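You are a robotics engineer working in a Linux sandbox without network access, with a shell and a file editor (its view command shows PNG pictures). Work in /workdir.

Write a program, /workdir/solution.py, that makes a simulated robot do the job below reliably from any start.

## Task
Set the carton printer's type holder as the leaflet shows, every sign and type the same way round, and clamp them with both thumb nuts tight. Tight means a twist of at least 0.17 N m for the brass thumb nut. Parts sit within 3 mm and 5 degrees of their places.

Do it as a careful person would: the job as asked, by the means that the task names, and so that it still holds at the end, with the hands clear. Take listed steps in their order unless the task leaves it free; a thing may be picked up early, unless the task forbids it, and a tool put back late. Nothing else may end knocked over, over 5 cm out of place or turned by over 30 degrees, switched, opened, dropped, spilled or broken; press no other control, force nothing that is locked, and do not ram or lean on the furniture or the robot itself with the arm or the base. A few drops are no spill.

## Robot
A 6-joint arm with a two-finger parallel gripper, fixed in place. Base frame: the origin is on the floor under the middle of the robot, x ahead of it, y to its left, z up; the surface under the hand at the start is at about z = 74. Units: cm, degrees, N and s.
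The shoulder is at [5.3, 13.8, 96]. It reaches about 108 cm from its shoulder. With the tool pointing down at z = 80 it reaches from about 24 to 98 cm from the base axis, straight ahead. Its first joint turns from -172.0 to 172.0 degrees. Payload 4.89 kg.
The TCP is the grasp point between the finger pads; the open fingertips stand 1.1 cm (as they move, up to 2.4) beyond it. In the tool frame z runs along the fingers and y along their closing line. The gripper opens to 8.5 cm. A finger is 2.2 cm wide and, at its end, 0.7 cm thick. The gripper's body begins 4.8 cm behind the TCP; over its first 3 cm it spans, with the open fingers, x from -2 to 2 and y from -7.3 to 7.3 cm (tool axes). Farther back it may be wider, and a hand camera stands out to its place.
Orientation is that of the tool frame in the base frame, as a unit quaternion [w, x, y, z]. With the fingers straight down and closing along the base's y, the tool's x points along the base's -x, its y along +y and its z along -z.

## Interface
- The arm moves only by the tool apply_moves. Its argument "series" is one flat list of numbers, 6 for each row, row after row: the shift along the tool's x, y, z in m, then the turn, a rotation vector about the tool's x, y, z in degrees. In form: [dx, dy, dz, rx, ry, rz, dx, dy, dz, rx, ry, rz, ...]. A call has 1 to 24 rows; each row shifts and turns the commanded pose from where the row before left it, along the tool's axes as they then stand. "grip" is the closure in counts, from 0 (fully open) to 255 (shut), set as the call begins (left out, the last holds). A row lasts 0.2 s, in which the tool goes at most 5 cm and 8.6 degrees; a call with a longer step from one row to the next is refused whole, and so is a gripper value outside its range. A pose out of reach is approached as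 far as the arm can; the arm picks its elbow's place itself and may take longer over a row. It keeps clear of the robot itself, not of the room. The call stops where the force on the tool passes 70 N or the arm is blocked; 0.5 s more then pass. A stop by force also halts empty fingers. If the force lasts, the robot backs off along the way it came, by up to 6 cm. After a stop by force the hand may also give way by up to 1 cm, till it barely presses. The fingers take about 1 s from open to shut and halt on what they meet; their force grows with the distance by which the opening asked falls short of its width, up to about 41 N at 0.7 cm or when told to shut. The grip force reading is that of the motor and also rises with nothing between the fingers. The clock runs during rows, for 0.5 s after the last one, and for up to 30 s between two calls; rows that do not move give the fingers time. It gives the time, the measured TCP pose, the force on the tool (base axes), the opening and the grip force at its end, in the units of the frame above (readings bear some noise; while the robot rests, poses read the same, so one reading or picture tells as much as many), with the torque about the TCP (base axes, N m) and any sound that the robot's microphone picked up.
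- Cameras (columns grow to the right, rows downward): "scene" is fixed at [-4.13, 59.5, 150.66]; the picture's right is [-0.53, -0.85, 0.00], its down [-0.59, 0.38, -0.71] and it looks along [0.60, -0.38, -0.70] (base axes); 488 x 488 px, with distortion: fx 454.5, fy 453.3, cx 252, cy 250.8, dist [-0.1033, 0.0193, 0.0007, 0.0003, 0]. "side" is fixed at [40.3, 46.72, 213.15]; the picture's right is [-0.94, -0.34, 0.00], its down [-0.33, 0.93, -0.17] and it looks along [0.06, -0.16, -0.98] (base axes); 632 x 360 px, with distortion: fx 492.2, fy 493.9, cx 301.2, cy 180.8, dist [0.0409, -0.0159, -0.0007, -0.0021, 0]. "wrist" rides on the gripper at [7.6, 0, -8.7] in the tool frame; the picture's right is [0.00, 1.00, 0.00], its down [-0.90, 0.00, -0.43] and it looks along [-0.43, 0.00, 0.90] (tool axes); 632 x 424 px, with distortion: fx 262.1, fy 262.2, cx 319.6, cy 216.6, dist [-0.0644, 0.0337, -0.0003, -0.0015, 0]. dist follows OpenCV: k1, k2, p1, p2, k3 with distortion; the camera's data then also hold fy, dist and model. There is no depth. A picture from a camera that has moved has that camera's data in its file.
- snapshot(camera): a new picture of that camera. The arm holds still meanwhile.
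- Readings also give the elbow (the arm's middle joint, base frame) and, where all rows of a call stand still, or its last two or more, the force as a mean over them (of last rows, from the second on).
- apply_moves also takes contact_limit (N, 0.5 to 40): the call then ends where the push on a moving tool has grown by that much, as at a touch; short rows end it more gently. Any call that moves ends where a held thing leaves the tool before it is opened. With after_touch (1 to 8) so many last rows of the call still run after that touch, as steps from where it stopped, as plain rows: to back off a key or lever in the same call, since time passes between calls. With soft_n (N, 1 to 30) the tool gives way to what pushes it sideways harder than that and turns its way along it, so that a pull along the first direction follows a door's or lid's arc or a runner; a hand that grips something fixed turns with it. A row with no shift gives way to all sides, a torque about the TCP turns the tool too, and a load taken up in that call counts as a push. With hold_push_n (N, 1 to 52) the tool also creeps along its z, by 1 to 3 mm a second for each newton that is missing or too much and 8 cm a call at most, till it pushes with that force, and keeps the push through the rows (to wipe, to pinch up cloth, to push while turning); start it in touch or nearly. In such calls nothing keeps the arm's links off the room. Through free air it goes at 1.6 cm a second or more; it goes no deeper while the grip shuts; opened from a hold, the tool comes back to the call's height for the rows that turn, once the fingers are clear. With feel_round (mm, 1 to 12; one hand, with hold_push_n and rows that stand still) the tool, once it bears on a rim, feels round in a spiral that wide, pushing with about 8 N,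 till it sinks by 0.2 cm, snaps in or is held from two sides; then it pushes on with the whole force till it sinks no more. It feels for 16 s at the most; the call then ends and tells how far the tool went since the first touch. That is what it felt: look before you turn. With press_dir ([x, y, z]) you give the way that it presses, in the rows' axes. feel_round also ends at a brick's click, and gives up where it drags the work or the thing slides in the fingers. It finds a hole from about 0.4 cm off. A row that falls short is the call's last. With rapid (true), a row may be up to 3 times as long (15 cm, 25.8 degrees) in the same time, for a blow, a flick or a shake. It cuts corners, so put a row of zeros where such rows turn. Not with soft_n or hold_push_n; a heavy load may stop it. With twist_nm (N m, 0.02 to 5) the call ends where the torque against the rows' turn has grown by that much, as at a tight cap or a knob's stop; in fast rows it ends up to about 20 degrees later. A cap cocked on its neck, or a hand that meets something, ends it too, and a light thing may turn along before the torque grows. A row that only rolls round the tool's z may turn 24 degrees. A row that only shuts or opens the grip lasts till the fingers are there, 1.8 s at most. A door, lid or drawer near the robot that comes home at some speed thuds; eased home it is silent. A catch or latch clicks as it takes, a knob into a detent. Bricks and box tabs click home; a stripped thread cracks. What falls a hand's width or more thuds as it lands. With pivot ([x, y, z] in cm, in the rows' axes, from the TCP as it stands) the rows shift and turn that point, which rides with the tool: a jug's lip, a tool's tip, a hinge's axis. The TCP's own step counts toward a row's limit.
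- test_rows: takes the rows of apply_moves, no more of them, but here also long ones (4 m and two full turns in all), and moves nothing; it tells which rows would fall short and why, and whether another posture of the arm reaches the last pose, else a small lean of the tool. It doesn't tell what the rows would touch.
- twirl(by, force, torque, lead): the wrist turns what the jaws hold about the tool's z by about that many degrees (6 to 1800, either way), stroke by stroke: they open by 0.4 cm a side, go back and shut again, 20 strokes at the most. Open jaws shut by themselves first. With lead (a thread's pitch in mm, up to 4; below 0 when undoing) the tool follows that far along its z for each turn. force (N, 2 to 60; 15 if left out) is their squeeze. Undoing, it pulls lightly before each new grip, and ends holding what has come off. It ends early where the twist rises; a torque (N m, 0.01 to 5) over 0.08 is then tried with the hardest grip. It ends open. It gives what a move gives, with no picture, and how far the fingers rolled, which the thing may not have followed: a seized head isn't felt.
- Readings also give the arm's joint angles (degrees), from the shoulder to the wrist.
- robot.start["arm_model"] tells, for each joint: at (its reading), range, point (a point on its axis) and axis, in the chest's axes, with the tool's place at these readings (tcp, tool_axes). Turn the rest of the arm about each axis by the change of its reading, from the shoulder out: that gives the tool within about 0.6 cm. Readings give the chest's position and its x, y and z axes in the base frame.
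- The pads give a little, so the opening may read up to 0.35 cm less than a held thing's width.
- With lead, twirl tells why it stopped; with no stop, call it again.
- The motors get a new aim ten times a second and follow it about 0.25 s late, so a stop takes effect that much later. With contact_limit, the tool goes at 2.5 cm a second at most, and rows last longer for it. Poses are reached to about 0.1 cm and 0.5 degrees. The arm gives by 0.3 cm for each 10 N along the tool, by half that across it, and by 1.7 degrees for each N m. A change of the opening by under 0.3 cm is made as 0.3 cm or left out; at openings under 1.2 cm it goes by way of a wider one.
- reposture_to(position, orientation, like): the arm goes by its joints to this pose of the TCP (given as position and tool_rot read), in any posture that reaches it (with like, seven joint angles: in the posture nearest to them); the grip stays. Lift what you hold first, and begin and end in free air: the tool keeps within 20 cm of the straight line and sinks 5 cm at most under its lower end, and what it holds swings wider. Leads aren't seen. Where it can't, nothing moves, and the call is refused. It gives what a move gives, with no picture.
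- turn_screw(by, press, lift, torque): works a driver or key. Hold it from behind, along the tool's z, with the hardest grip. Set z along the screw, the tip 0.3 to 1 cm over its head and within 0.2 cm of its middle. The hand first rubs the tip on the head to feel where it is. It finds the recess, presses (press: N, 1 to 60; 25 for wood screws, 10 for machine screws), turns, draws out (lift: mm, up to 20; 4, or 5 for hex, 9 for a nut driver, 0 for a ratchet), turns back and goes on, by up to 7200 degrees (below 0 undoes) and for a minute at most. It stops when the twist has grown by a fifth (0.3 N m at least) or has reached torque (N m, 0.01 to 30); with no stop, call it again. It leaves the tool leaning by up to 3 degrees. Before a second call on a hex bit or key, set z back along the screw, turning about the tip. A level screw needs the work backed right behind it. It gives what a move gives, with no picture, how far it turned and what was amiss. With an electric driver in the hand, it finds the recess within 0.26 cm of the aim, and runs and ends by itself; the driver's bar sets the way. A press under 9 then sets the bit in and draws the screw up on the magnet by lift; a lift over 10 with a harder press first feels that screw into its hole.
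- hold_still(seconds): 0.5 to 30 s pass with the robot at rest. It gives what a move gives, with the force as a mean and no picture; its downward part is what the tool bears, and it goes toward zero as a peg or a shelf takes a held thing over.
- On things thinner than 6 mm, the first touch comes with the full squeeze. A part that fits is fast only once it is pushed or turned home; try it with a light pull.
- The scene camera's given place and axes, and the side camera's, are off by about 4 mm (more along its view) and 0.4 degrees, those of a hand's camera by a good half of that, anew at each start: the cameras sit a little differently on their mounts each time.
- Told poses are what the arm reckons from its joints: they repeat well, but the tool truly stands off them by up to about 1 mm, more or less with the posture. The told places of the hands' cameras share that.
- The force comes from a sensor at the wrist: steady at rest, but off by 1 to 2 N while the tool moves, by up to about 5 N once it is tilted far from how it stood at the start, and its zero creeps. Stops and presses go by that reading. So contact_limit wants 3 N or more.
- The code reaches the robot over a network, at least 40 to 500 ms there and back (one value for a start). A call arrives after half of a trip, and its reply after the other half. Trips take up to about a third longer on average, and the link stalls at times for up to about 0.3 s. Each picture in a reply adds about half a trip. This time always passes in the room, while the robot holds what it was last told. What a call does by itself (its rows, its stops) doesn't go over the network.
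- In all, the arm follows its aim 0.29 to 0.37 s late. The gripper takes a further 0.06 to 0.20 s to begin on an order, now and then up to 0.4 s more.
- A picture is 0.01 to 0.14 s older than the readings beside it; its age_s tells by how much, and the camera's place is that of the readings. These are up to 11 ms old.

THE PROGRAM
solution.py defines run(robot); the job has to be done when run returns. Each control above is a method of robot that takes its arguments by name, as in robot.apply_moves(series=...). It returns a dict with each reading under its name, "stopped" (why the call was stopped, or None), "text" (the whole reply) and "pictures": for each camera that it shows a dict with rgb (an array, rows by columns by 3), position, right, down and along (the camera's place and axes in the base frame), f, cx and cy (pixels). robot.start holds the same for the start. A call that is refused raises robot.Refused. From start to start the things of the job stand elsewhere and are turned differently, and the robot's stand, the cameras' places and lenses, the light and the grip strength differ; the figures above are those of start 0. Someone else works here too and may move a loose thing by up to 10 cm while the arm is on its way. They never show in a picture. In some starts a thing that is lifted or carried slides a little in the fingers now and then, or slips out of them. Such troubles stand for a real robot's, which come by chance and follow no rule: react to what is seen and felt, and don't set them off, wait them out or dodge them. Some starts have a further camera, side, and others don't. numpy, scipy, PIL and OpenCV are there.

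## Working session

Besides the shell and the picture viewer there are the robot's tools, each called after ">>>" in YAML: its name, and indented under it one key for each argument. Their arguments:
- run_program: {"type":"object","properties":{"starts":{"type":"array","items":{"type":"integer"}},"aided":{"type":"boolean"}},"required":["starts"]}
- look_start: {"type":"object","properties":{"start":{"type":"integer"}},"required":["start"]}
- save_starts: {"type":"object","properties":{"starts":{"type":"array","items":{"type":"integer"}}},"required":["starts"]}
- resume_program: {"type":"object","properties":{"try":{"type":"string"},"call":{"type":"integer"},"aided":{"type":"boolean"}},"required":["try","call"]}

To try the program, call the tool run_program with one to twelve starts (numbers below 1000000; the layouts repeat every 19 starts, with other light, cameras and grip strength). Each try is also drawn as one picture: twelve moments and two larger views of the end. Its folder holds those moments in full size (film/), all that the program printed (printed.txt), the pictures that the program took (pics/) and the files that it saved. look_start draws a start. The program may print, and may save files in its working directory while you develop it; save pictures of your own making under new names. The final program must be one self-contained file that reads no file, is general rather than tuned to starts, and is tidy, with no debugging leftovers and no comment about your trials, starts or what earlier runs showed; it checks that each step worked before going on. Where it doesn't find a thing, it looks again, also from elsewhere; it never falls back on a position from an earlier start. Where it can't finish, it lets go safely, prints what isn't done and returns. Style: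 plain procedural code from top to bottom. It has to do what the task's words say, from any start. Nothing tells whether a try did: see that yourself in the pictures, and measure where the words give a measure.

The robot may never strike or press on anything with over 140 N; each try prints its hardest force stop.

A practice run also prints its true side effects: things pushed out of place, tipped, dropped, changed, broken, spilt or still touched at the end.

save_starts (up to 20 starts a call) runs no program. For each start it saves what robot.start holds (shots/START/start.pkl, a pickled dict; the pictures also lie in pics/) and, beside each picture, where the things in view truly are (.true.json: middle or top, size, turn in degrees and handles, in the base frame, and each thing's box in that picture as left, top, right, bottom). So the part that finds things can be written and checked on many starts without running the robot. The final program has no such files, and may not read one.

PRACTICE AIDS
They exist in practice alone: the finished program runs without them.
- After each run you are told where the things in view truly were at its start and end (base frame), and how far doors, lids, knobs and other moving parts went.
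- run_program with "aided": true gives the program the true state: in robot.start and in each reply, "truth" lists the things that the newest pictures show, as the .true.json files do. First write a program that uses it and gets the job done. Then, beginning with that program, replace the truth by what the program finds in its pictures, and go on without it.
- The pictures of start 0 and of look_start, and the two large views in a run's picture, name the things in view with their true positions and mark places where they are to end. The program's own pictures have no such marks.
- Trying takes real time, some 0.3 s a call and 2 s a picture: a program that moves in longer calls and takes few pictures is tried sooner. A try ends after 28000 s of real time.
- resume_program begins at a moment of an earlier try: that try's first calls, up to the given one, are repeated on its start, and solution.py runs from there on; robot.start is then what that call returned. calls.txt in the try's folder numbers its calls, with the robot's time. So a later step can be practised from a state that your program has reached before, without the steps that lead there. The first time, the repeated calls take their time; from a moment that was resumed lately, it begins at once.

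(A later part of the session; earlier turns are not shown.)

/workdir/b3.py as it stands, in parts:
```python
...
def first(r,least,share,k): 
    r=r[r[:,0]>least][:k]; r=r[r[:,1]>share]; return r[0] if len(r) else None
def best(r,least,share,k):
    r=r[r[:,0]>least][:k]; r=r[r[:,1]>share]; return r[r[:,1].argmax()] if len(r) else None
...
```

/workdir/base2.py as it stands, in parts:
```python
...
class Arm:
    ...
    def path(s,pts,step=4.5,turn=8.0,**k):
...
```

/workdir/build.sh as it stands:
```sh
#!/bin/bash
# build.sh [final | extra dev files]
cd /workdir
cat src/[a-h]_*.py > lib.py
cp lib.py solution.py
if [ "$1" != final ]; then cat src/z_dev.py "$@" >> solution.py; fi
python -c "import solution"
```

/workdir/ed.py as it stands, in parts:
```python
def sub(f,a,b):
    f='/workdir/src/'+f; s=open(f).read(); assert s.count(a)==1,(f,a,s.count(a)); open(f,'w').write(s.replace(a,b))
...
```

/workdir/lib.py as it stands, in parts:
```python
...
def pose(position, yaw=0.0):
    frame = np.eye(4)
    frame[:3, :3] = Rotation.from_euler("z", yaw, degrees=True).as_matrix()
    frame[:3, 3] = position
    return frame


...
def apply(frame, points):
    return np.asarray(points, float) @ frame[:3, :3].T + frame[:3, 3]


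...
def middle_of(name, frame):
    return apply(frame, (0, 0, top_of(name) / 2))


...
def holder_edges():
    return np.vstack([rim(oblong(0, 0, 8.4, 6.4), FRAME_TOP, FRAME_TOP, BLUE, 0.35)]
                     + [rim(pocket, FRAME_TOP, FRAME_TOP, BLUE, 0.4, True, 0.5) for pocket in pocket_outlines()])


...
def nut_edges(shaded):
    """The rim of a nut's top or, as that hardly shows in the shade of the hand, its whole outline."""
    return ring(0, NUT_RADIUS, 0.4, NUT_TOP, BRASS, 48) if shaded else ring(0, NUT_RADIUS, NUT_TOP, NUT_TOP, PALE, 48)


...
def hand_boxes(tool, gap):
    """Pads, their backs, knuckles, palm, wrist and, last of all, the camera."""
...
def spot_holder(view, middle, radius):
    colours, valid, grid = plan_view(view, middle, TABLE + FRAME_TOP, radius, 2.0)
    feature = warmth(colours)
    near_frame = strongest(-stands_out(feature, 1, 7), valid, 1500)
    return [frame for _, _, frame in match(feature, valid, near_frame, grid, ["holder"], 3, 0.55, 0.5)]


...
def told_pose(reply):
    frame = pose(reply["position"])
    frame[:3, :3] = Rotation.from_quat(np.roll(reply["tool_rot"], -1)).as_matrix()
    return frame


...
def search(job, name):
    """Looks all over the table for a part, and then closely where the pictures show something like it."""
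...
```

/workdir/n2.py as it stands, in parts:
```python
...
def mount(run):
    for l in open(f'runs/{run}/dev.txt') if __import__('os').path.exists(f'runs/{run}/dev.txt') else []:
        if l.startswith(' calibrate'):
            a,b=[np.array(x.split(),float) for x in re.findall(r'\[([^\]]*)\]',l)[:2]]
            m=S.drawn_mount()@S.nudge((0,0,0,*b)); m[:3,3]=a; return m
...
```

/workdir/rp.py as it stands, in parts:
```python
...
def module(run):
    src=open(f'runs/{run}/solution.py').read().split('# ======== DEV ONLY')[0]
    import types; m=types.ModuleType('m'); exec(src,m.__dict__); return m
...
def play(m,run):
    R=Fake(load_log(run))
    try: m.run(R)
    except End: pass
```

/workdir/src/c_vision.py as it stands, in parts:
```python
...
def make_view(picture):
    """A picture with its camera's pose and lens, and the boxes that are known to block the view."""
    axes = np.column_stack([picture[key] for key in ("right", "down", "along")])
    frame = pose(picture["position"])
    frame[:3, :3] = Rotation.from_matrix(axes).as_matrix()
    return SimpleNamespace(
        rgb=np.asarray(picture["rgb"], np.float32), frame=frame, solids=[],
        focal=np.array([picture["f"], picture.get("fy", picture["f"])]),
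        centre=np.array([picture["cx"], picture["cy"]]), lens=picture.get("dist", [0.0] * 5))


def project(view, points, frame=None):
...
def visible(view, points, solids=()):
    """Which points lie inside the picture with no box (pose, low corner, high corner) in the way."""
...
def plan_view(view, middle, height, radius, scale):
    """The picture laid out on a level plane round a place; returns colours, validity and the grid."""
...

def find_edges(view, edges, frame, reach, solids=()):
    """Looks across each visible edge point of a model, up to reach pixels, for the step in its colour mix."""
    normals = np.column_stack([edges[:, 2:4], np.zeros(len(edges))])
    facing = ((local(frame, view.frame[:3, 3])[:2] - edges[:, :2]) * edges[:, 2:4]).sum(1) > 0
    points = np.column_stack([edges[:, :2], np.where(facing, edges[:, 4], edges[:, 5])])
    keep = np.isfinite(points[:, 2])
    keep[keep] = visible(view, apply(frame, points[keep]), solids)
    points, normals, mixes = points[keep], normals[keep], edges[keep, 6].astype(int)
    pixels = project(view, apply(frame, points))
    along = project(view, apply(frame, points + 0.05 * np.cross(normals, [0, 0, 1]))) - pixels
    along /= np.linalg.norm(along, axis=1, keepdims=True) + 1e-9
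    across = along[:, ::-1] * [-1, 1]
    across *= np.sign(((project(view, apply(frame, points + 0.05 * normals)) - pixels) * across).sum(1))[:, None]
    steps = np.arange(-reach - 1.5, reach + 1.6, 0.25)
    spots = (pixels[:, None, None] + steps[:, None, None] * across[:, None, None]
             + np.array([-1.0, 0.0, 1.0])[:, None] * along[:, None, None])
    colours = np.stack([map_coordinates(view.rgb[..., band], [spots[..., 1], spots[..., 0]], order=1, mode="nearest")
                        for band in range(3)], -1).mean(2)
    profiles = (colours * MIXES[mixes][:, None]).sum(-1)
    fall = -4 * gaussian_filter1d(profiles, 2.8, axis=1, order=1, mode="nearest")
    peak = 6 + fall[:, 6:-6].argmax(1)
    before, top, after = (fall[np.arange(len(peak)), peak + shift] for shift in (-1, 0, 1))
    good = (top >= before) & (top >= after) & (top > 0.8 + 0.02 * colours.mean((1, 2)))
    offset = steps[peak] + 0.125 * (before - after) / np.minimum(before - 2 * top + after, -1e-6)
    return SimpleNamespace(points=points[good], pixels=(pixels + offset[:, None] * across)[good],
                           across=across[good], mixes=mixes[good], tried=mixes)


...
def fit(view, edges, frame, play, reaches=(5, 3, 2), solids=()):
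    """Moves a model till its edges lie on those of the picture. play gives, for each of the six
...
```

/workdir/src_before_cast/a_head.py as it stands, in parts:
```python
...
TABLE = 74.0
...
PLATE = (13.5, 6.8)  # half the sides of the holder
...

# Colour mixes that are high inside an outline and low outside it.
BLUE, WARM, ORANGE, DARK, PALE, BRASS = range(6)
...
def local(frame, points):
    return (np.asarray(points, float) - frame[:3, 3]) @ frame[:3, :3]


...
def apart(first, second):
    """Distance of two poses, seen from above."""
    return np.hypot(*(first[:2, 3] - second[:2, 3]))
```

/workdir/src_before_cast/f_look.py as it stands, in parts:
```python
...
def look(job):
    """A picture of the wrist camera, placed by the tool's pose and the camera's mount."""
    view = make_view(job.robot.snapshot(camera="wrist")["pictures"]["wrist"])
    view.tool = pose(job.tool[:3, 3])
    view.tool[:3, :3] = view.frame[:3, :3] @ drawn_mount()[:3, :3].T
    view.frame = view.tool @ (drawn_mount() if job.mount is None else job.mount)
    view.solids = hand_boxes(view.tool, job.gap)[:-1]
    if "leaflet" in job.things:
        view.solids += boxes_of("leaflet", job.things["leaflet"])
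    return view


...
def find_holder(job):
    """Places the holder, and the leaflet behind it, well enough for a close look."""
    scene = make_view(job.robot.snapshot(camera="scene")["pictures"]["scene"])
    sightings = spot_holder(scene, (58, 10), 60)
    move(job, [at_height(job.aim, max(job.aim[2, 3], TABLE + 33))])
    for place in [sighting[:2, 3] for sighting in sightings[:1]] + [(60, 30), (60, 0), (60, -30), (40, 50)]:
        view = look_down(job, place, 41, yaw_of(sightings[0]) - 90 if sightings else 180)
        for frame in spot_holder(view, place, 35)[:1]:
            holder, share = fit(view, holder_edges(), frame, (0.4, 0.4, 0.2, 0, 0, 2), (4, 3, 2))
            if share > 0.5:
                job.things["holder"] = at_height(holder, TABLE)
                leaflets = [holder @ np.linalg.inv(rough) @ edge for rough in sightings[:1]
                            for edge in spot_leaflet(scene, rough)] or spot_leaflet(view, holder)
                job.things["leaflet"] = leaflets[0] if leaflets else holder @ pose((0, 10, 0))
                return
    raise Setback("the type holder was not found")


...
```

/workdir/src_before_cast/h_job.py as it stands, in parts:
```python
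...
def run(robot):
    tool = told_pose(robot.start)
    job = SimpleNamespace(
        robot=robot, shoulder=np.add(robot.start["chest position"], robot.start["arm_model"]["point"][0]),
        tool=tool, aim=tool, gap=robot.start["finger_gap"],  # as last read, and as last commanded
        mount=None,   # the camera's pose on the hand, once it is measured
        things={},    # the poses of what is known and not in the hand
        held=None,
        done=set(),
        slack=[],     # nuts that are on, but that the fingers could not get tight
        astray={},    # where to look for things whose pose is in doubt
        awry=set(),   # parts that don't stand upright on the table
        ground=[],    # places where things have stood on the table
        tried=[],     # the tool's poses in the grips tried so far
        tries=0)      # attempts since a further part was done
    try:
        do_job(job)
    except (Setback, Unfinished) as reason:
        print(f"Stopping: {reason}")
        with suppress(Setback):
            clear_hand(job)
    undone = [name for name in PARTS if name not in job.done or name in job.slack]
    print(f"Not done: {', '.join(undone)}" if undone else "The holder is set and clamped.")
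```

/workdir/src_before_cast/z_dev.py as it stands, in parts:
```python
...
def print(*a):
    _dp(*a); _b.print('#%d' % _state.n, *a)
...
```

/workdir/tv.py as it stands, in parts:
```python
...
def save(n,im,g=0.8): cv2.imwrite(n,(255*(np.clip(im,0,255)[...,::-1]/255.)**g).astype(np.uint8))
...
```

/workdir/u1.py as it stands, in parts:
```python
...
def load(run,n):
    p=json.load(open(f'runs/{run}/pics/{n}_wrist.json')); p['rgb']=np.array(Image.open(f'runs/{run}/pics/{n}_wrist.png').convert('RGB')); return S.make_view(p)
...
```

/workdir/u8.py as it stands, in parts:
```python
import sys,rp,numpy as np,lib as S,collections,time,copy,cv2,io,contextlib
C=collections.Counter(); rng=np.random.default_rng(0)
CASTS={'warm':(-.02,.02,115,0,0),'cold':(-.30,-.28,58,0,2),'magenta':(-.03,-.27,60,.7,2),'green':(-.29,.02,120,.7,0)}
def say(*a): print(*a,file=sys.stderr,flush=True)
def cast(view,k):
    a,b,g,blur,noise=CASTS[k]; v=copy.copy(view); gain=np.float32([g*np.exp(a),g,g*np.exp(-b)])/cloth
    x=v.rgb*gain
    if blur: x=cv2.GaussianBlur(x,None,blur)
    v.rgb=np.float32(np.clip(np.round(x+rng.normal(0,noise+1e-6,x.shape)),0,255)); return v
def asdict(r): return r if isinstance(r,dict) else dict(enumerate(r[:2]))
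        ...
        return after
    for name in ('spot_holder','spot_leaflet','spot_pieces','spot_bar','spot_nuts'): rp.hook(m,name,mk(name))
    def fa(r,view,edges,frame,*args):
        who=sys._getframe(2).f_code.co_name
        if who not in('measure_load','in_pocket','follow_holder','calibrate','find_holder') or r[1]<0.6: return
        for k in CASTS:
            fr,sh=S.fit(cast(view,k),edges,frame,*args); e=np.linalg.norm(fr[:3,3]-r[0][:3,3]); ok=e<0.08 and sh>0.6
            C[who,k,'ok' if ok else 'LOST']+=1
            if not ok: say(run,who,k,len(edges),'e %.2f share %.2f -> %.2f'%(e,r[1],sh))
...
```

```bash
cd /workdir && cat u8.txt | cut -c1-200
```

```text
022_start2 find_holder warm 430 e 0.13 share 0.99 -> 1.00
022_start2 find_holder cold 430 e 1.01 share 0.99 -> 0.49
022_start2 find_holder magenta 430 e 0.46 share 0.99 -> 0.69
022_start2 find_holder green 430 e 0.34 share 0.99 -> 0.77
022_start2 calibrate warm 430 e 0.10 share 1.00 -> 1.00
022_start2 calibrate cold 430 e 0.17 share 1.00 -> 0.77
022_start2 calibrate magenta 430 e 0.09 share 1.00 -> 0.90
022_start2 calibrate warm 430 e 0.11 share 1.00 -> 1.00
022_start2 calibrate cold 430 e 0.21 share 1.00 -> 0.63
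022_start2 calibrate magenta 430 e 0.11 share 1.00 -> 0.82
022_start2 calibrate green 430 e 0.09 share 1.00 -> 0.92
022_start2 spot_bar cold lost bar [60.43 26.68] camz 113 d26.5
022_start2 spot_nuts magenta lost 0 [89.31 25.14] camz 113 d42.1
022_start2 follow_holder cold 430 e 0.02 share 1.00 -> 0.52
022_start2 follow_holder cold 430 e 0.02 share 0.91 -> 0.56
022_start2 follow_holder cold 430 e 0.01 share 0.84 -> 0.58
022_start2 follow_holder cold 430 e 0.02 share 0.82 -> 0.53
022_start2 follow_holder cold 430 e 0.14 share 0.80 -> 0.46
022_start2 follow_holder cold 430 e 0.08 share 0.88 -> 0.40
022_start2 follow_holder cold 430 e 0.03 share 0.87 -> 0.54
022_start2 spot_bar cold lost bar [60.47 26.72] camz 92 d0.1
022_start2 measure_load cold 148 e 0.22 share 1.00 -> 1.00
022_start2 follow_holder cold 430 e 0.12 share 0.91 -> 0.79
022_start2 follow_holder magenta 430 e 0.10 share 0.91 -> 0.62
022_start2 follow_holder cold 430 e 0.13 share 0.86 -> 0.70
022_start2 follow_holder magenta 430 e 0.07 share 0.86 -> 0.50
022_start2 measure_load cold 48 e 0.65 share 0.75 -> 0.36
022_start2 measure_load magenta 48 e 0.64 share 0.75 -> 0.25
022_start2 measure_load green 48 e 0.16 share 0.75 -> 0.28
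022_start2 follow_holder cold 430 e 0.03 share 0.74 -> 0.59
022_start2 follow_holder magenta 430 e 0.06 share 0.74 -> 0.47
022_start2 follow_holder cold 430 e 0.11 share 0.75 -> 0.71
022_start2 follow_holder magenta 430 e 0.06 share 0.75 -> 0.59
022_start2 follow_holder green 430 e 0.04 share 0.75 -> 0.29
done 022_start2
022_start40 find_holder warm 430 e 0.13 share 1.00 -> 0.96
022_start40 find_holder cold 430 e 0.78 share 1.00 -> 0.66
022_start40 calibrate warm 430 e 0.15 share 1.00 -> 0.99
022_start40 calibrate cold 430 e 0.15 share 1.00 -> 0.83
022_start40 calibrate warm 430 e 0.13 share 1.00 -> 1.00
022_start40 calibrate warm 430 e 0.16 share 1.00 -> 1.00
022_start40 calibrate cold 430 e 0.18 share 1.00 -> 0.67
022_start40 follow_holder warm 430 e 0.09 share 0.74 -> 0.73
022_start40 follow_holder cold 430 e 0.03 share 0.99 -> 0.59
022_start40 follow_holder cold 430 e 0.03 share 0.85 -> 0.51
022_start40 follow_holder cold 430 e 0.00 share 0.84 -> 0.59
022_start40 follow_holder warm 430 e 0.08 share 0.70 -> 0.58
022_start40 follow_holder cold 430 e 0.05 share 0.90 -> 0.57
022_start40 follow_holder cold 430 e 0.02 share 0.88 -> 0.53
022_start40 follow_holder cold 430 e 0.11 share 0.88 -> 0.53
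022_start40 follow_holder cold 430 e 0.01 share 0.85 -> 0.55
022_start40 follow_holder cold 430 e 0.14 share 0.96 -> 0.56
022_start40 follow_holder cold 430 e 0.05 share 0.95 -> 0.40
022_start40 follow_holder cold 430 e 0.10 share 0.99 -> 0.77
022_start40 follow_holder magenta 430 e 0.02 share 0.78 -> 0.59
022_start40 follow_holder green 430 e 0.02 share 0.78 -> 0.00
022_start40 follow_holder cold 430 e 0.05 share 0.86 -> 0.59
022_start40 follow_holder warm 430 e 0.08 share 0.78 -> 0.59
022_start40 follow_holder warm 430 e 0.03 share 0.62 -> 0.60
022_start40 follow_holder magenta 430 e 0.04 share 0.62 -> 0.53
022_start40 follow_holder cold 430 e 0.09 share 0.64 -> 0.57
022_start40 follow_holder magenta 430 e 0.04 share 0.64 -> 0.41
done 022_start40
022_start42 find_holder warm 430 e 0.35 share 0.88 -> 0.90
022_start42 find_holder cold 430 e 0.51 share 0.88 -> 0.64
022_start42 find_holder magenta 430 e 0.19 share 0.88 -> 0.97
022_start42 find_holder green 430 e 0.24 share 0.88 -> 1.00
022_start42 calibrate warm 430 e 0.20 share 0.99 -> 0.97
022_start42 calibrate magenta 430 e 0.09 share 0.99 -> 0.95
022_start42 calibrate green 430 e 0.10 share 0.99 -> 1.00
022_start42 calibrate warm 430 e 0.19 share 0.99 -> 0.95
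022_start42 calibrate warm 430 e 0.23 share 0.99 -> 0.92
022_start42 calibrate cold 430 e 0.10 share 0.99 -> 0.76
022_start42 calibrate magenta 430 e 0.09 share 0.99 -> 0.96
022_start42 calibrate green 430 e 0.12 share 0.99 -> 0.98
022_start42 spot_pieces warm lost T [63.1 -0.5] camz 113 d38.5
022_start42 spot_pieces warm lost R [56.7   1.02] camz 113 d32.7
022_start42 spot_pieces warm lost glass [36.74 22.26] camz 113 d3.7
022_start42 follow_holder warm 430 e 0.01 share 0.91 -> 0.58
022_start42 follow_holder warm 430 e 0.03 share 0.97 -> 0.58
022_start42 follow_holder warm 430 e 0.10 share 0.90 -> 0.73
022_start42 follow_holder warm 430 e 0.10 share 0.92 -> 0.59
022_start42 follow_holder warm 430 e 0.12 share 0.73 -> 0.45
022_start42 follow_holder magenta 430 e 0.02 share 0.73 -> 0.53
022_start42 follow_holder green 430 e 0.09 share 0.73 -> 0.60
022_start42 follow_holder warm 430 e 0.11 share 0.73 -> 0.57
022_start42 follow_holder cold 430 e 0.09 share 0.72 -> 0.60
022_start42 measure_load green 48 e 0.08 share 0.98 -> 0.82
022_start42 follow_holder warm 430 e 0.09 share 0.84 -> 0.73
022_start42 measure_load warm 48 e 0.08 share 0.91 -> 0.68
done 022_start42
022_start43 find_holder warm 430 e 0.16 share 0.98 -> 1.00
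022_start43 find_holder cold 430 e 0.85 share 0.98 -> 0.61
022_start43 find_holder magenta 430 e 0.18 share 0.98 -> 0.81
022_start43 calibrate warm 430 e 0.14 share 1.00 -> 0.99
022_start43 calibrate cold 430 e 0.17 share 1.00 -> 0.75
022_start43 calibrate warm 430 e 0.11 share 1.00 -> 1.00
022_start43 calibrate cold 430 e 0.08 share 1.00 -> 0.75
022_start43 calibrate warm 430 e 0.15 share 1.00 -> 1.00
022_start43 calibrate cold 430 e 0.19 share 1.00 -> 0.68
022_start43 follow_holder cold 430 e 0.01 share 0.87 -> 0.56
022_start43 follow_holder cold 430 e 0.03 share 0.83 -> 0.53
022_start43 follow_holder cold 430 e 0.02 share 0.82 -> 0.54
022_start43 follow_holder cold 430 e 0.03 share 0.88 -> 0.50
022_start43 follow_holder cold 430 e 0.03 share 0.80 -> 0.46
022_start43 follow_holder cold 430 e 0.01 share 0.84 -> 0.46
022_start43 follow_holder cold 430 e 0.02 share 0.87 -> 0.57
022_start43 follow_holder cold 430 e 0.02 share 0.88 -> 0.51
022_start43 follow_holder cold 430 e 0.02 share 0.83 -> 0.50
022_start43 follow_holder magenta 430 e 0.01 share 0.83 -> 0.56
022_start43 follow_holder cold 430 e 0.01 share 0.74 -> 0.49
022_start43 follow_holder magenta 430 e 0.01 share 0.74 -> 0.51
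022_start43 follow_holder cold 430 e 0.12 share 0.98 -> 0.79
022_start43 follow_holder cold 430 e 0.11 share 0.96 -> 0.71
```

```bash
cd /workdir && export OMP_NUM_THREADS=1 && tail -1 u8.txt | cut -c1-3000 | tr -d "'(),"; cat > u9.py <<'E'
import glob,pickle,os,re,json,numpy as np,lib as S,cv2
from scipy.ndimage import map_coordinates
np.set_printoptions(suppress=True,precision=2,linewidth=200)
out={}
for d in sorted(glob.glob('runs/0[12]*_start*'),reverse=True):
    s=int(re.search(r'(\d+)$',d).group(1))
    if not os.path.exists(d+'/log.pkl') or s in out or d[5:8] in ('025','026','020'): continue
    with open(d+'/log.pkl','rb') as f: L=[pickle.load(f) for _ in range(14)]
    for i,(k,a,r) in enumerate(L):
        if 'tool_rot' in r: tool=S.told_pose(r); gap=r['finger_gap']
        if k=='snapshot' and 'wrist' in r['pictures']: break
    H=[t for t in r['truth'] if t['name']=='type holder']
    if not H: continue
    out[s]=dict(pic=r['pictures']['wrist'],scene=L[0][2]['pictures']['scene'],first=L[0][2]['pictures']['wrist'],tool=tool,gap=gap,truth=r['truth'],holder=S.pose((*H[0]['centre'][:2],74),H[0]['yaw']))
pickle.dump(out,open('first.pkl','wb'))
def at(v,pts):
    pts=pts[S.visible(v,pts)]; p=S.project(v,pts); return np.array([map_coordinates(v.rgb[...,b],[p[:,1],p[:,0]],order=1) for b in range(3)]).T
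ch=lambda c:np.array([np.log(c[0]/c[1]),np.log(c[1]/c[2]),c[1]])
R=[]
for s,d in sorted(out.items()):
    v=S.make_view(d['pic']); v.solids=S.hand_boxes(d['tool'],d['gap'])[:-1]; H=d['holder']
    cloth=np.median(at(v,S.apply(H,[(x,y,0) for x in range(-25,26) for y in range(-16,9) if abs(x)>15 or y<-8])),0)
    steel=np.median(at(v,S.apply(H,[(x,y,1.1) for x in (-12,-11,-10,10,11,12) for y in (-5,-4,-3,3,4,5)])),0)
    blue=np.median(at(v,S.apply(H,[(x,-0.4,1.5) for x in np.arange(-7,7,.5)])),0)
    rub=np.vstack([at(v,S.apply(S.pose((*t['centre'][:2],76.85),t['yaw']),[(x,y,0) for x in np.arange(-1,1.1,.25) for y in np.arange(-1.4,1.5,.25)])) for t in d['truth'] if t['name'].endswith(('type','block'))]); rub=np.median(rub[rub[:,0]>np.percentile(rub[:,0],50)],0)
    R.append(np.r_[s,ch(cloth),ch(steel),ch(blue),ch(rub)])
R=np.array(R); print(len(R)); print('mean',R.mean(0)[1:]); print('std',R.std(0)[1:])
for n,k in (('steel',4),('blue',7),('rubber',10)): print(n,'std after cloth',(R[:,k:k+2]-R[:,1:3]).std(0),'%.2f'%np.log(R[:,k+2]/R[:,3]).std(),'%.2f'%np.log(R[:,k+2]).std(),'after steel',(R[:,k:k+2]-R[:,4:6]).std(0))
print(R[np.argsort(R[:,4]+R[:,5])][[0,1,2,-3,-2,-1]])
E
python u9.py
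```

```text
[calibrate cold LOST 8 calibrate cold ok 4 calibrate green LOST 3 calibrate green ok 9 calibrate magenta LOST 4 calibrate magenta ok 8 calibrate warm LOST 11 calibrate warm ok 1 find_holder cold LOST 4 find_holder green LOST 2 find_holder green ok 2 find_holder magenta LOST 3 find_holder magenta ok 1 find_holder warm LOST 4 follow_holder cold LOST 37 follow_holder cold ok 53 follow_holder green LOST 4 follow_holder green ok 86 follow_holder magenta LOST 11 follow_holder magenta ok 79 follow_holder warm LOST 11 follow_holder warm ok 79 in_pocket cold ok 114 in_pocket green ok 114 in_pocket magenta ok 114 in_pocket warm ok 114 measure_load cold LOST 2 measure_load cold ok 153 measure_load green LOST 2 measure_load green ok 153 measure_load magenta LOST 1 measure_load magenta ok 154 measure_load warm LOST 1 measure_load warm ok 154 spot_bar cold LOST 2 spot_bar cold ok 31 spot_bar green ok 33 spot_bar magenta ok 33 spot_bar warm ok 33 spot_holder cold ok 8 spot_holder green ok 8 spot_holder magenta ok 8 spot_holder warm ok 8 spot_leaflet cold ok 4 spot_leaflet green ok 4 spot_leaflet magenta ok 4 spot_leaflet warm ok 4 spot_nuts cold ok 37 spot_nuts green ok 37 spot_nuts magenta LOST 1 spot_nuts magenta ok 36 spot_nuts warm ok 37 spot_pieces cold ok 129 spot_pieces green ok 129 spot_pieces magenta ok 129 spot_pieces warm LOST 3 spot_pieces warm ok 126]
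34
mean [ -0.15  -0.16  77.43  -0.04  -0.03 154.91  -0.26  -0.29 102.02   0.42   0.32 127.98]
std [ 0.04  0.04  8.75  0.04  0.04 17.34  0.05  0.05 12.07  0.04  0.04 12.35]
steel std after cloth [0.01 0.01] 0.04 0.11 after steel [0. 0.]
blue std after cloth [0.02 0.02] 0.04 0.11 after steel [0.02 0.02]
rubber std after cloth [0.01 0.01] 0.04 0.09 after steel [0.02 0.01]
[[ 45.    -0.25  -0.28  87.26  -0.12  -0.14 176.25  -0.34  -0.38 114.13   0.32   0.21 141.03]
 [ 21.    -0.26  -0.24  81.74  -0.14  -0.1  161.2   -0.35  -0.37 105.86   0.34   0.25 131.78]
 [ 42.    -0.21  -0.25  66.06  -0.11  -0.11 140.84  -0.33  -0.37  88.79   0.37   0.25 114.13]
 [  0.    -0.1   -0.1   86.67   0.     0.03 167.81  -0.22  -0.23 110.59   0.45   0.38 138.33]
 [  3.    -0.12  -0.09  71.55  -0.01   0.04 152.85  -0.2   -0.2  101.15   0.46   0.39 115.64]
 [ 27.    -0.08  -0.1   70.55   0.02   0.02 139.79  -0.2   -0.25  91.46   0.49   0.37 115.66]]
```

```bash
cd /workdir && export OMP_NUM_THREADS=1 && python - <<'E'
from ed import *
sub('a_head.py','''# Colour mixes that are high''','''CLOTH_COLOUR = (71, 80, 91)  # the table's cloth, as a camera without a colour cast shows it

# Colour mixes that are high''')
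sub('c_vision.py','''def find_edges(''','''def white_balance(view, holder):
    """The gains that give the cloth round the holder its true colour."""
    colours, valid, grid = plan_view(view, holder[:2, 3], TABLE, 20, 1.0)
    place = local(holder, grid)[..., :2]
    bare = valid & (np.abs(place) > PLATE).any(-1) & (place[..., 1] < 8)
    return np.float32(CLOTH_COLOUR / np.maximum(np.median(colours[bare], axis=0), 1)) if bare.any() else 1.0


def find_edges(''')
sub('f_look.py','''    """A picture of the wrist camera, placed by the tool's pose and the camera's mount."""
    view = make_view(job.robot.snapshot(camera="wrist")["pictures"]["wrist"])
''','''    """A picture of the wrist camera in true colours, placed by the tool's pose and the camera's mount."""
    view = make_view(job.robot.snapshot(camera="wrist")["pictures"]["wrist"])
    view.rgb *= job.gains
''')
sub('f_look.py','''            holder, share = fit(view, holder_edges(), frame, (0.4, 0.4, 0.2, 0, 0, 2), (4, 3, 2))
            if share > 0.5:
''','''            gains = white_balance(view, frame)
            view.rgb *= gains
            holder, share = fit(view, holder_edges(), frame, (0.4, 0.4, 0.2, 0, 0, 2), (4, 3, 2))
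            if share > 0.5:
                job.gains *= gains
''')
sub('f_look.py','''    """Places the holder, and the leaflet behind it, well enough for a close look."""''','''    """Places the holder, and the leaflet behind it, well enough for a close look, and sets the white balance."""''')
sub('c_vision.py','rgb=np.asarray(picture["rgb"], np.float32)','rgb=np.array(picture["rgb"], np.float32)')
sub('h_job.py','''        things={},    # the poses''','''        gains=1.0,    # what takes the colour cast out of its pictures
        things={},    # the poses''')
E
./build.sh final; python - <<'E'
import pickle,numpy as np,lib as S
np.set_printoptions(suppress=True,precision=2,linewidth=200)
O=pickle.load(open('/workdir/first.pkl','rb')); R=[]
for s,d in sorted(O.items()):
    v=S.make_view(d['pic']); v.solids=S.hand_boxes(d['tool'],d['gap'])[:-1]
    fr=S.spot_holder(v,d['holder'][:2,3],35)[0]; a=S.fit(v,S.holder_edges(),fr,(0.4,0.4,0.2,0,0,2),(4,3,2))
    g=S.white_balance(v,fr); v.rgb*=g; b=S.fit(v,S.holder_edges(),fr,(0.4,0.4,0.2,0,0,2),(4,3,2))
    R.append([s,*g,a[1],b[1],S.apart(a[0],d['holder']),S.apart(b[0],d['holder'])])
print(np.percentile(R,[0,10,50,90,100],axis=0))
E
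python - <<'E'
s=open('/workdir/u8.py').read()
s=s.replace("v.rgb=np.float32(np.clip(np.round(x+rng.normal(0,noise+1e-6,x.shape)),0,255)); return v","v.rgb=np.float32(np.clip(np.round(x+rng.normal(0,noise+1e-6,x.shape)),0,255))*np.float32(G/gain); return v")
s=s.replace("CASTS={'warm'","CASTS={'none':(-.15,-.14,80,0,0),'warm'").replace(",'green':(-.29,.02,120,.7,0)","")
s=s.replace("; del L","; v0=S.make_view([r for k,a,r in L if k=='snapshot' and 'wrist' in r['pictures']][0]['pictures']['wrist']); d0=FIRST[int(run.split('start')[1])]; v0.solids=S.hand_boxes(d0['tool'],d0['gap'])[:-1]; G=S.white_balance(v0,d0['holder']); del L")
s=s.replace("C=collections.Counter();","import pickle; FIRST={k:{x:d[x] for x in('tool','gap','holder')} for k,d in pickle.load(open('first.pkl','rb')).items()}; C=collections.Counter();")
s=s.replace("('spot_holder','spot_leaflet','spot_pieces','spot_bar','spot_nuts'): rp.hook","('spot_bar',): rp.hook").replace("ok=e<0.08 and sh>0.6","ok=e<(0.1 if who not in('find_holder','calibrate') else 0.4) and sh>0.55")
open('/workdir/u8b.py','w').write(s)
E
timeout 500 python u8b.py 022_start2 022_start42 2>&1 | cut -c1-1500| tr -d "'(),"
```

```text
[[ 0.    0.79  0.79  0.8   0.86  0.9   0.06  0.05]
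 [ 3.3   0.94  0.92  0.86  0.9   0.96  0.1   0.1 ]
 [16.5   1.11  1.08  1.05  0.99  1.    0.27  0.26]
 [44.7   1.21  1.17  1.17  1.    1.    0.48  0.48]
 [48.    1.33  1.22  1.19  1.    1.    0.57  0.57]]
022_start2 measure_load none 48 e 0.31 share 0.75 -> 0.22
022_start2 measure_load warm 48 e 0.07 share 0.75 -> 0.28
022_start2 measure_load cold 48 e 0.64 share 0.75 -> 0.29
022_start2 measure_load magenta 48 e 0.51 share 0.75 -> 0.28
022_start2 follow_holder cold 430 e 0.02 share 0.74 -> 0.53
022_start2 follow_holder magenta 430 e 0.01 share 0.74 -> 0.40
done 022_start2
022_start42 follow_holder none 430 e 0.09 share 0.73 -> 0.50
022_start42 follow_holder warm 430 e 0.10 share 0.73 -> 0.51
022_start42 follow_holder cold 430 e 0.15 share 0.73 -> 0.46
022_start42 follow_holder magenta 430 e 0.08 share 0.73 -> 0.54
022_start42 follow_holder warm 430 e 0.10 share 0.73 -> 0.62
022_start42 follow_holder magenta 430 e 0.07 share 0.73 -> 0.51
done 022_start42
[calibrate cold ok 6 calibrate magenta ok 6 calibrate none ok 6 calibrate warm ok 6 find_holder cold ok 2 find_holder magenta ok 2 find_holder none ok 2 find_holder warm ok 2 follow_holder cold LOST 2 follow_holder cold ok 41 follow_holder magenta LOST 3 follow_holder magenta ok 40 follow_holder none LOST 1 follow_holder none ok 42 follow_holder warm LOST 2 follow_holder warm ok 41 in_pocket cold ok 52 in_pocket magenta ok 52 in_pocket none ok 52 in_pocket warm ok 52 measure_load cold LOST 1 measure_load cold ok 71 measure_load magenta LOST 1 measure_load magenta ok 71 measure_load none LOST 1 measure_load none ok 71 measure_load warm LOST 1 measure_load warm ok 71 spot_bar cold ok 10 spot_bar magenta ok 10 spot_bar none ok 10 spot_bar warm ok 10]
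```

```bash
cd /workdir && export OMP_NUM_THREADS=1 && cat > v1.py <<'E'
import sys,rp,glob,os,numpy as np,lib as S,pickle,copy,io,contextlib,time
FIRST={}
for k,d in pickle.load(open('first.pkl','rb')).items():
    v=S.make_view(d['pic']); v.solids=S.hand_boxes(d['tool'],d['gap'])[:-1]; FIRST[k]=S.white_balance(v,d['holder'])
out=[]
for d in sorted(glob.glob('runs/02[124]_start*'))+sorted(glob.glob('runs/019_start*')):
    run=d[5:]; G=FIRST.get(int(run.split('start')[1]))
    if G is None: continue
    m=rp.module(run); g=m.measure_load; t=time.time()
    def ml(job,view,way):
        if job.held.name in S.NUTS:
            v=copy.copy(view); v.rgb=np.uint8(v.rgb); row=dict(run=run,view=v,way=way,offset=job.held.offset.copy(),G=G,after=None); out.append(row)
            g(job,view,way); row['after']=job.held.offset.copy()
        else: g(job,view,way)
    m.measure_load=ml
    try:
        with contextlib.redirect_stdout(io.StringIO()): rp.play(m,run)
    except Exception as e: print(run,'diverged',repr(e)[:60])
    print(run,len(out),'%.0f'%(time.time()-t),flush=True); pickle.dump(out,open('heldnuts.pkl','wb'))
E
python v1.py 2>&1 | tr '\n' ';'
```

```text
Still running in the background as job /tmp/bash_jobs.1000/b2a8d19791c1 (pid 8802).
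```

```bash
cd /workdir && export OMP_NUM_THREADS=1 && cat /tmp/bash_jobs.1000/b2a8d19791c1/stdout; cat > v2.py <<'E'
import pickle,numpy as np,lib as S,copy
from types import SimpleNamespace as N
from PIL import Image,ImageDraw
np.set_printoptions(suppress=True,precision=2,linewidth=200)
D=pickle.load(open('heldnuts.pkl','rb'))
def ml(d,G,edges=None,noise=0):
    v=copy.copy(d['view']); v.rgb=(np.float32(v.rgb)+(np.random.default_rng(0).normal(0,noise,v.rgb.shape) if noise else 0))*G; way=d['way']; play=(*(0.4*np.abs(way)+(0,0.05,0)),0,0,0.15); best=(None,0.0)
    for slide in (0,0.3,-0.3,0.6,-0.6,0.9,1.2):
        s=S.fit(v,S.nut_edges(True) if edges is None else edges,v.tool@d['offset']@S.pose(slide*np.array(way)),play,(6,3,2)); best=max(best,s,key=lambda p:p[1])
        if best[1]>0.8: break
    return (None if best[0] is None else (np.linalg.inv(v.tool)@best[0])[:3,3]),best[1]
def sheet(idx,name='u1.png'):
    ims=[]
    for i in idx:
        d=D[i]; v=d['view']; f=v.tool@(d['offset'] if d['after'] is None else d['after']); c=S.project(v,S.middle_of('one nut',f)).astype(int)
        a=np.clip(np.float32(v.rgb)*d['G']*2,0,255)[c[1]-40:c[1]+40,c[0]-40:c[0]+40]; im=Image.fromarray(np.uint8(a)).resize((240,240),Image.BICUBIC); ImageDraw.Draw(im).text((2,2),'%d %s %s'%(i,d['run'],d['way'])); ims.append(np.array(im))
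    while len(ims)%5: ims.append(ims[0]*0)
    Image.fromarray(np.vstack([np.hstack(ims[k:k+5]) for k in range(0,len(ims),5)])).save(name)
if __name__=='__main__':
    R=[]
    for i,d in enumerate(D):
        a,b=ml(d,1),ml(d,d['G']); R.append((a[1],b[1],np.linalg.norm(a[0]-b[0]) if a[1] and b[1] else 9))
        if min(a[1],b[1])<0.72 or R[-1][2]>0.06: print(i,d['run'],d['way'],d['offset'][:3,3],a,b)
    R=np.array(R); print(len(R),np.percentile(R,[0,2,10,50,98],axis=0).T); sheet(np.argsort(R[:,1])[:15])
E
python v2.py | sed 's/array//g; s/np.float64//g'
```

```text
021_start10 diverged AssertionError((30, 'snapshot', 'apply_moves'));021_start10 0 37;021_start14 diverged AssertionError((30, 'snapshot', 'apply_moves'));021_start14 0 39;021_start15 diverged AssertionError((50, 'snapshot', 'apply_moves'));021_start15 0 44;021_start16 diverged AssertionError((165, 'snapshot', 'apply_moves'));021_start16 0 79;021_start17 diverged AssertionError((32, 'snapshot', 'apply_moves'));021_start17 0 43;021_start25 diverged AssertionError((32, 'snapshot', 'apply_moves'));021_start25 0 39;022_start2 7 55;022_start33 13 48;022_start40 22 66;022_start41 28 48;022_start42 34 40;022_start43 42 49;024_start15 diverged AssertionError((240, 'snapshot', 'apply_moves'));024_start15 42 66;024_start17 diverged AssertionError((217, 'snapshot', 'apply_moves'));024_start17 42 53;024_start47 diverged AssertionError((231, 'snapshot', 'apply_moves'));024_start47 42 59;024_start48 diverged AssertionError((213, 'snapshot', 'apply_moves'));024_start48 42 61;019_start21 51 42;019_start24 57 50;019_start25 57 261;019_start27 64 61;019_start29 70 35;019_start33 77 40;7 022_start33 (1, 0, 0) [0.02 0.   2.68] (([-0.08,  0.01,  2.68]), (0.6888888888888889)) (([-0.08,  0.01,  2.68]), (0.7111111111111111))
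13 022_start40 (1, 0, 0) [0.   0.   2.77] (([ 0.05, -0.02,  2.77]), (0.723404255319149)) (([ 0.05, -0.02,  2.77]), (0.7021276595744681))
22 022_start41 (1, 0, 0) [-0.01 -0.    2.77] (([ 0.02, -0.  ,  2.77]), (0.7291666666666666)) (([ 0.02, -0.  ,  2.77]), (0.7083333333333334))
70 019_start33 (1, 0, 0) [0.06 0.   2.8 ] (([0.04, 0.  , 2.8 ]), (0.6888888888888889)) (([0.04, 0.  , 2.8 ]), (0.6888888888888889))
77 [[0.69 0.71 0.8  0.9  0.98]
 [0.69 0.71 0.77 0.87 0.96]
 [0.   0.   0.   0.   0.05]]
```

View /workdir/u1.png

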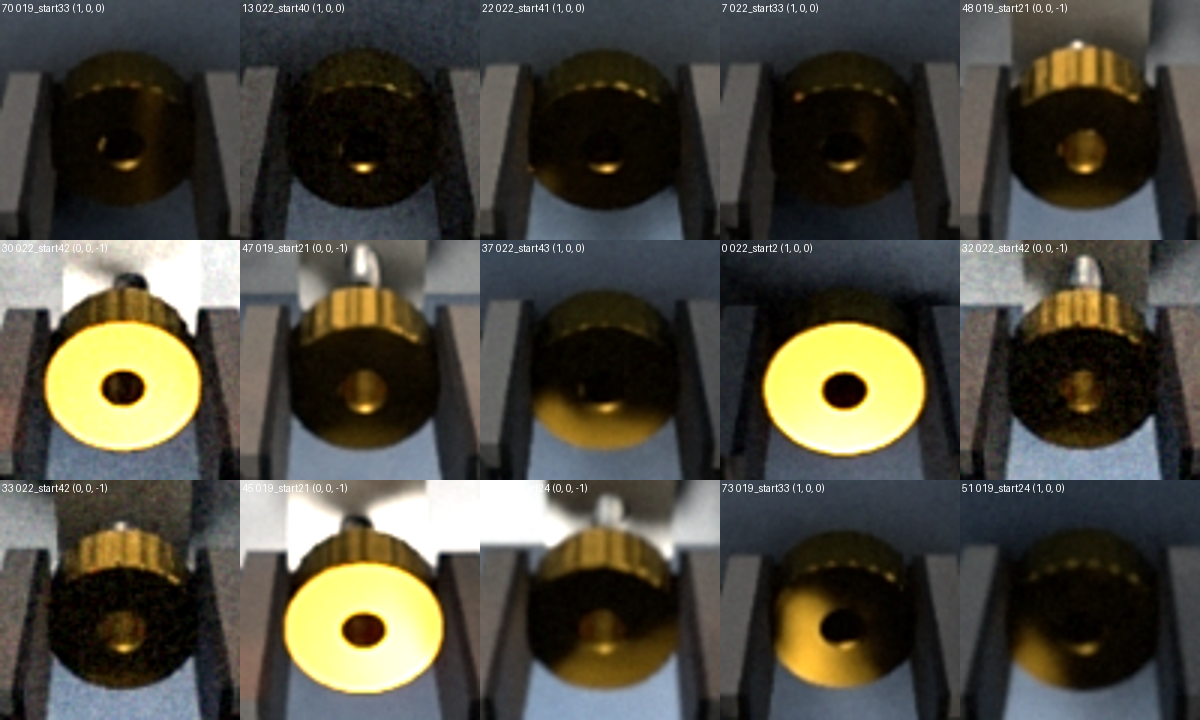

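```bash
cd /workdir && cat > lint.py <<'E'
import ast,re
s=open('/workdir/solution.py').read(); t=ast.parse(s)
names=[n.id for n in ast.walk(t) if isinstance(n,ast.Name) and isinstance(n.ctx,ast.Load)]
for n in t.body:
    defs=[n.name] if isinstance(n,(ast.FunctionDef,ast.ClassDef)) else [x.id for x in ast.walk(n) if isinstance(x,ast.Name) and isinstance(x.ctx,ast.Store)] if isinstance(n,ast.Assign) else [(a.asname or a.name) for a in n.names] if isinstance(n,(ast.Import,ast.ImportFrom)) else []
    for d in defs:
        if d not in names and d!='run': print('unused',d)
    if isinstance(n,ast.FunctionDef):
        st={x.id for x in ast.walk(n) if isinstance(x,ast.Name) and isinstance(x.ctx,ast.Store)}|{a.arg for x in ast.walk(n) if isinstance(x,ast.arguments) for a in x.args}
        ld={x.id for x in ast.walk(n) if isinstance(x,ast.Name) and isinstance(x.ctx,ast.Load)}
        if st-ld-{'_'}: print(n.name,st-ld-{'_'})
L=s.split('\n'); print(len(L),[(i+1,len(l)) for i,l in enumerate(L) if len(l)>125],re.findall(r'truth|open\(|pickle|start \d|trial',s),'\n\n\n\n' in s, [i for i,l in enumerate(L) if l!=l.rstrip()])
E
./build.sh final && python lint.py && md5sum solution.py
```

```text
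1602 [] [] False []
233ea562787bc9efa50ec62e6107b9b2  solution.py
```

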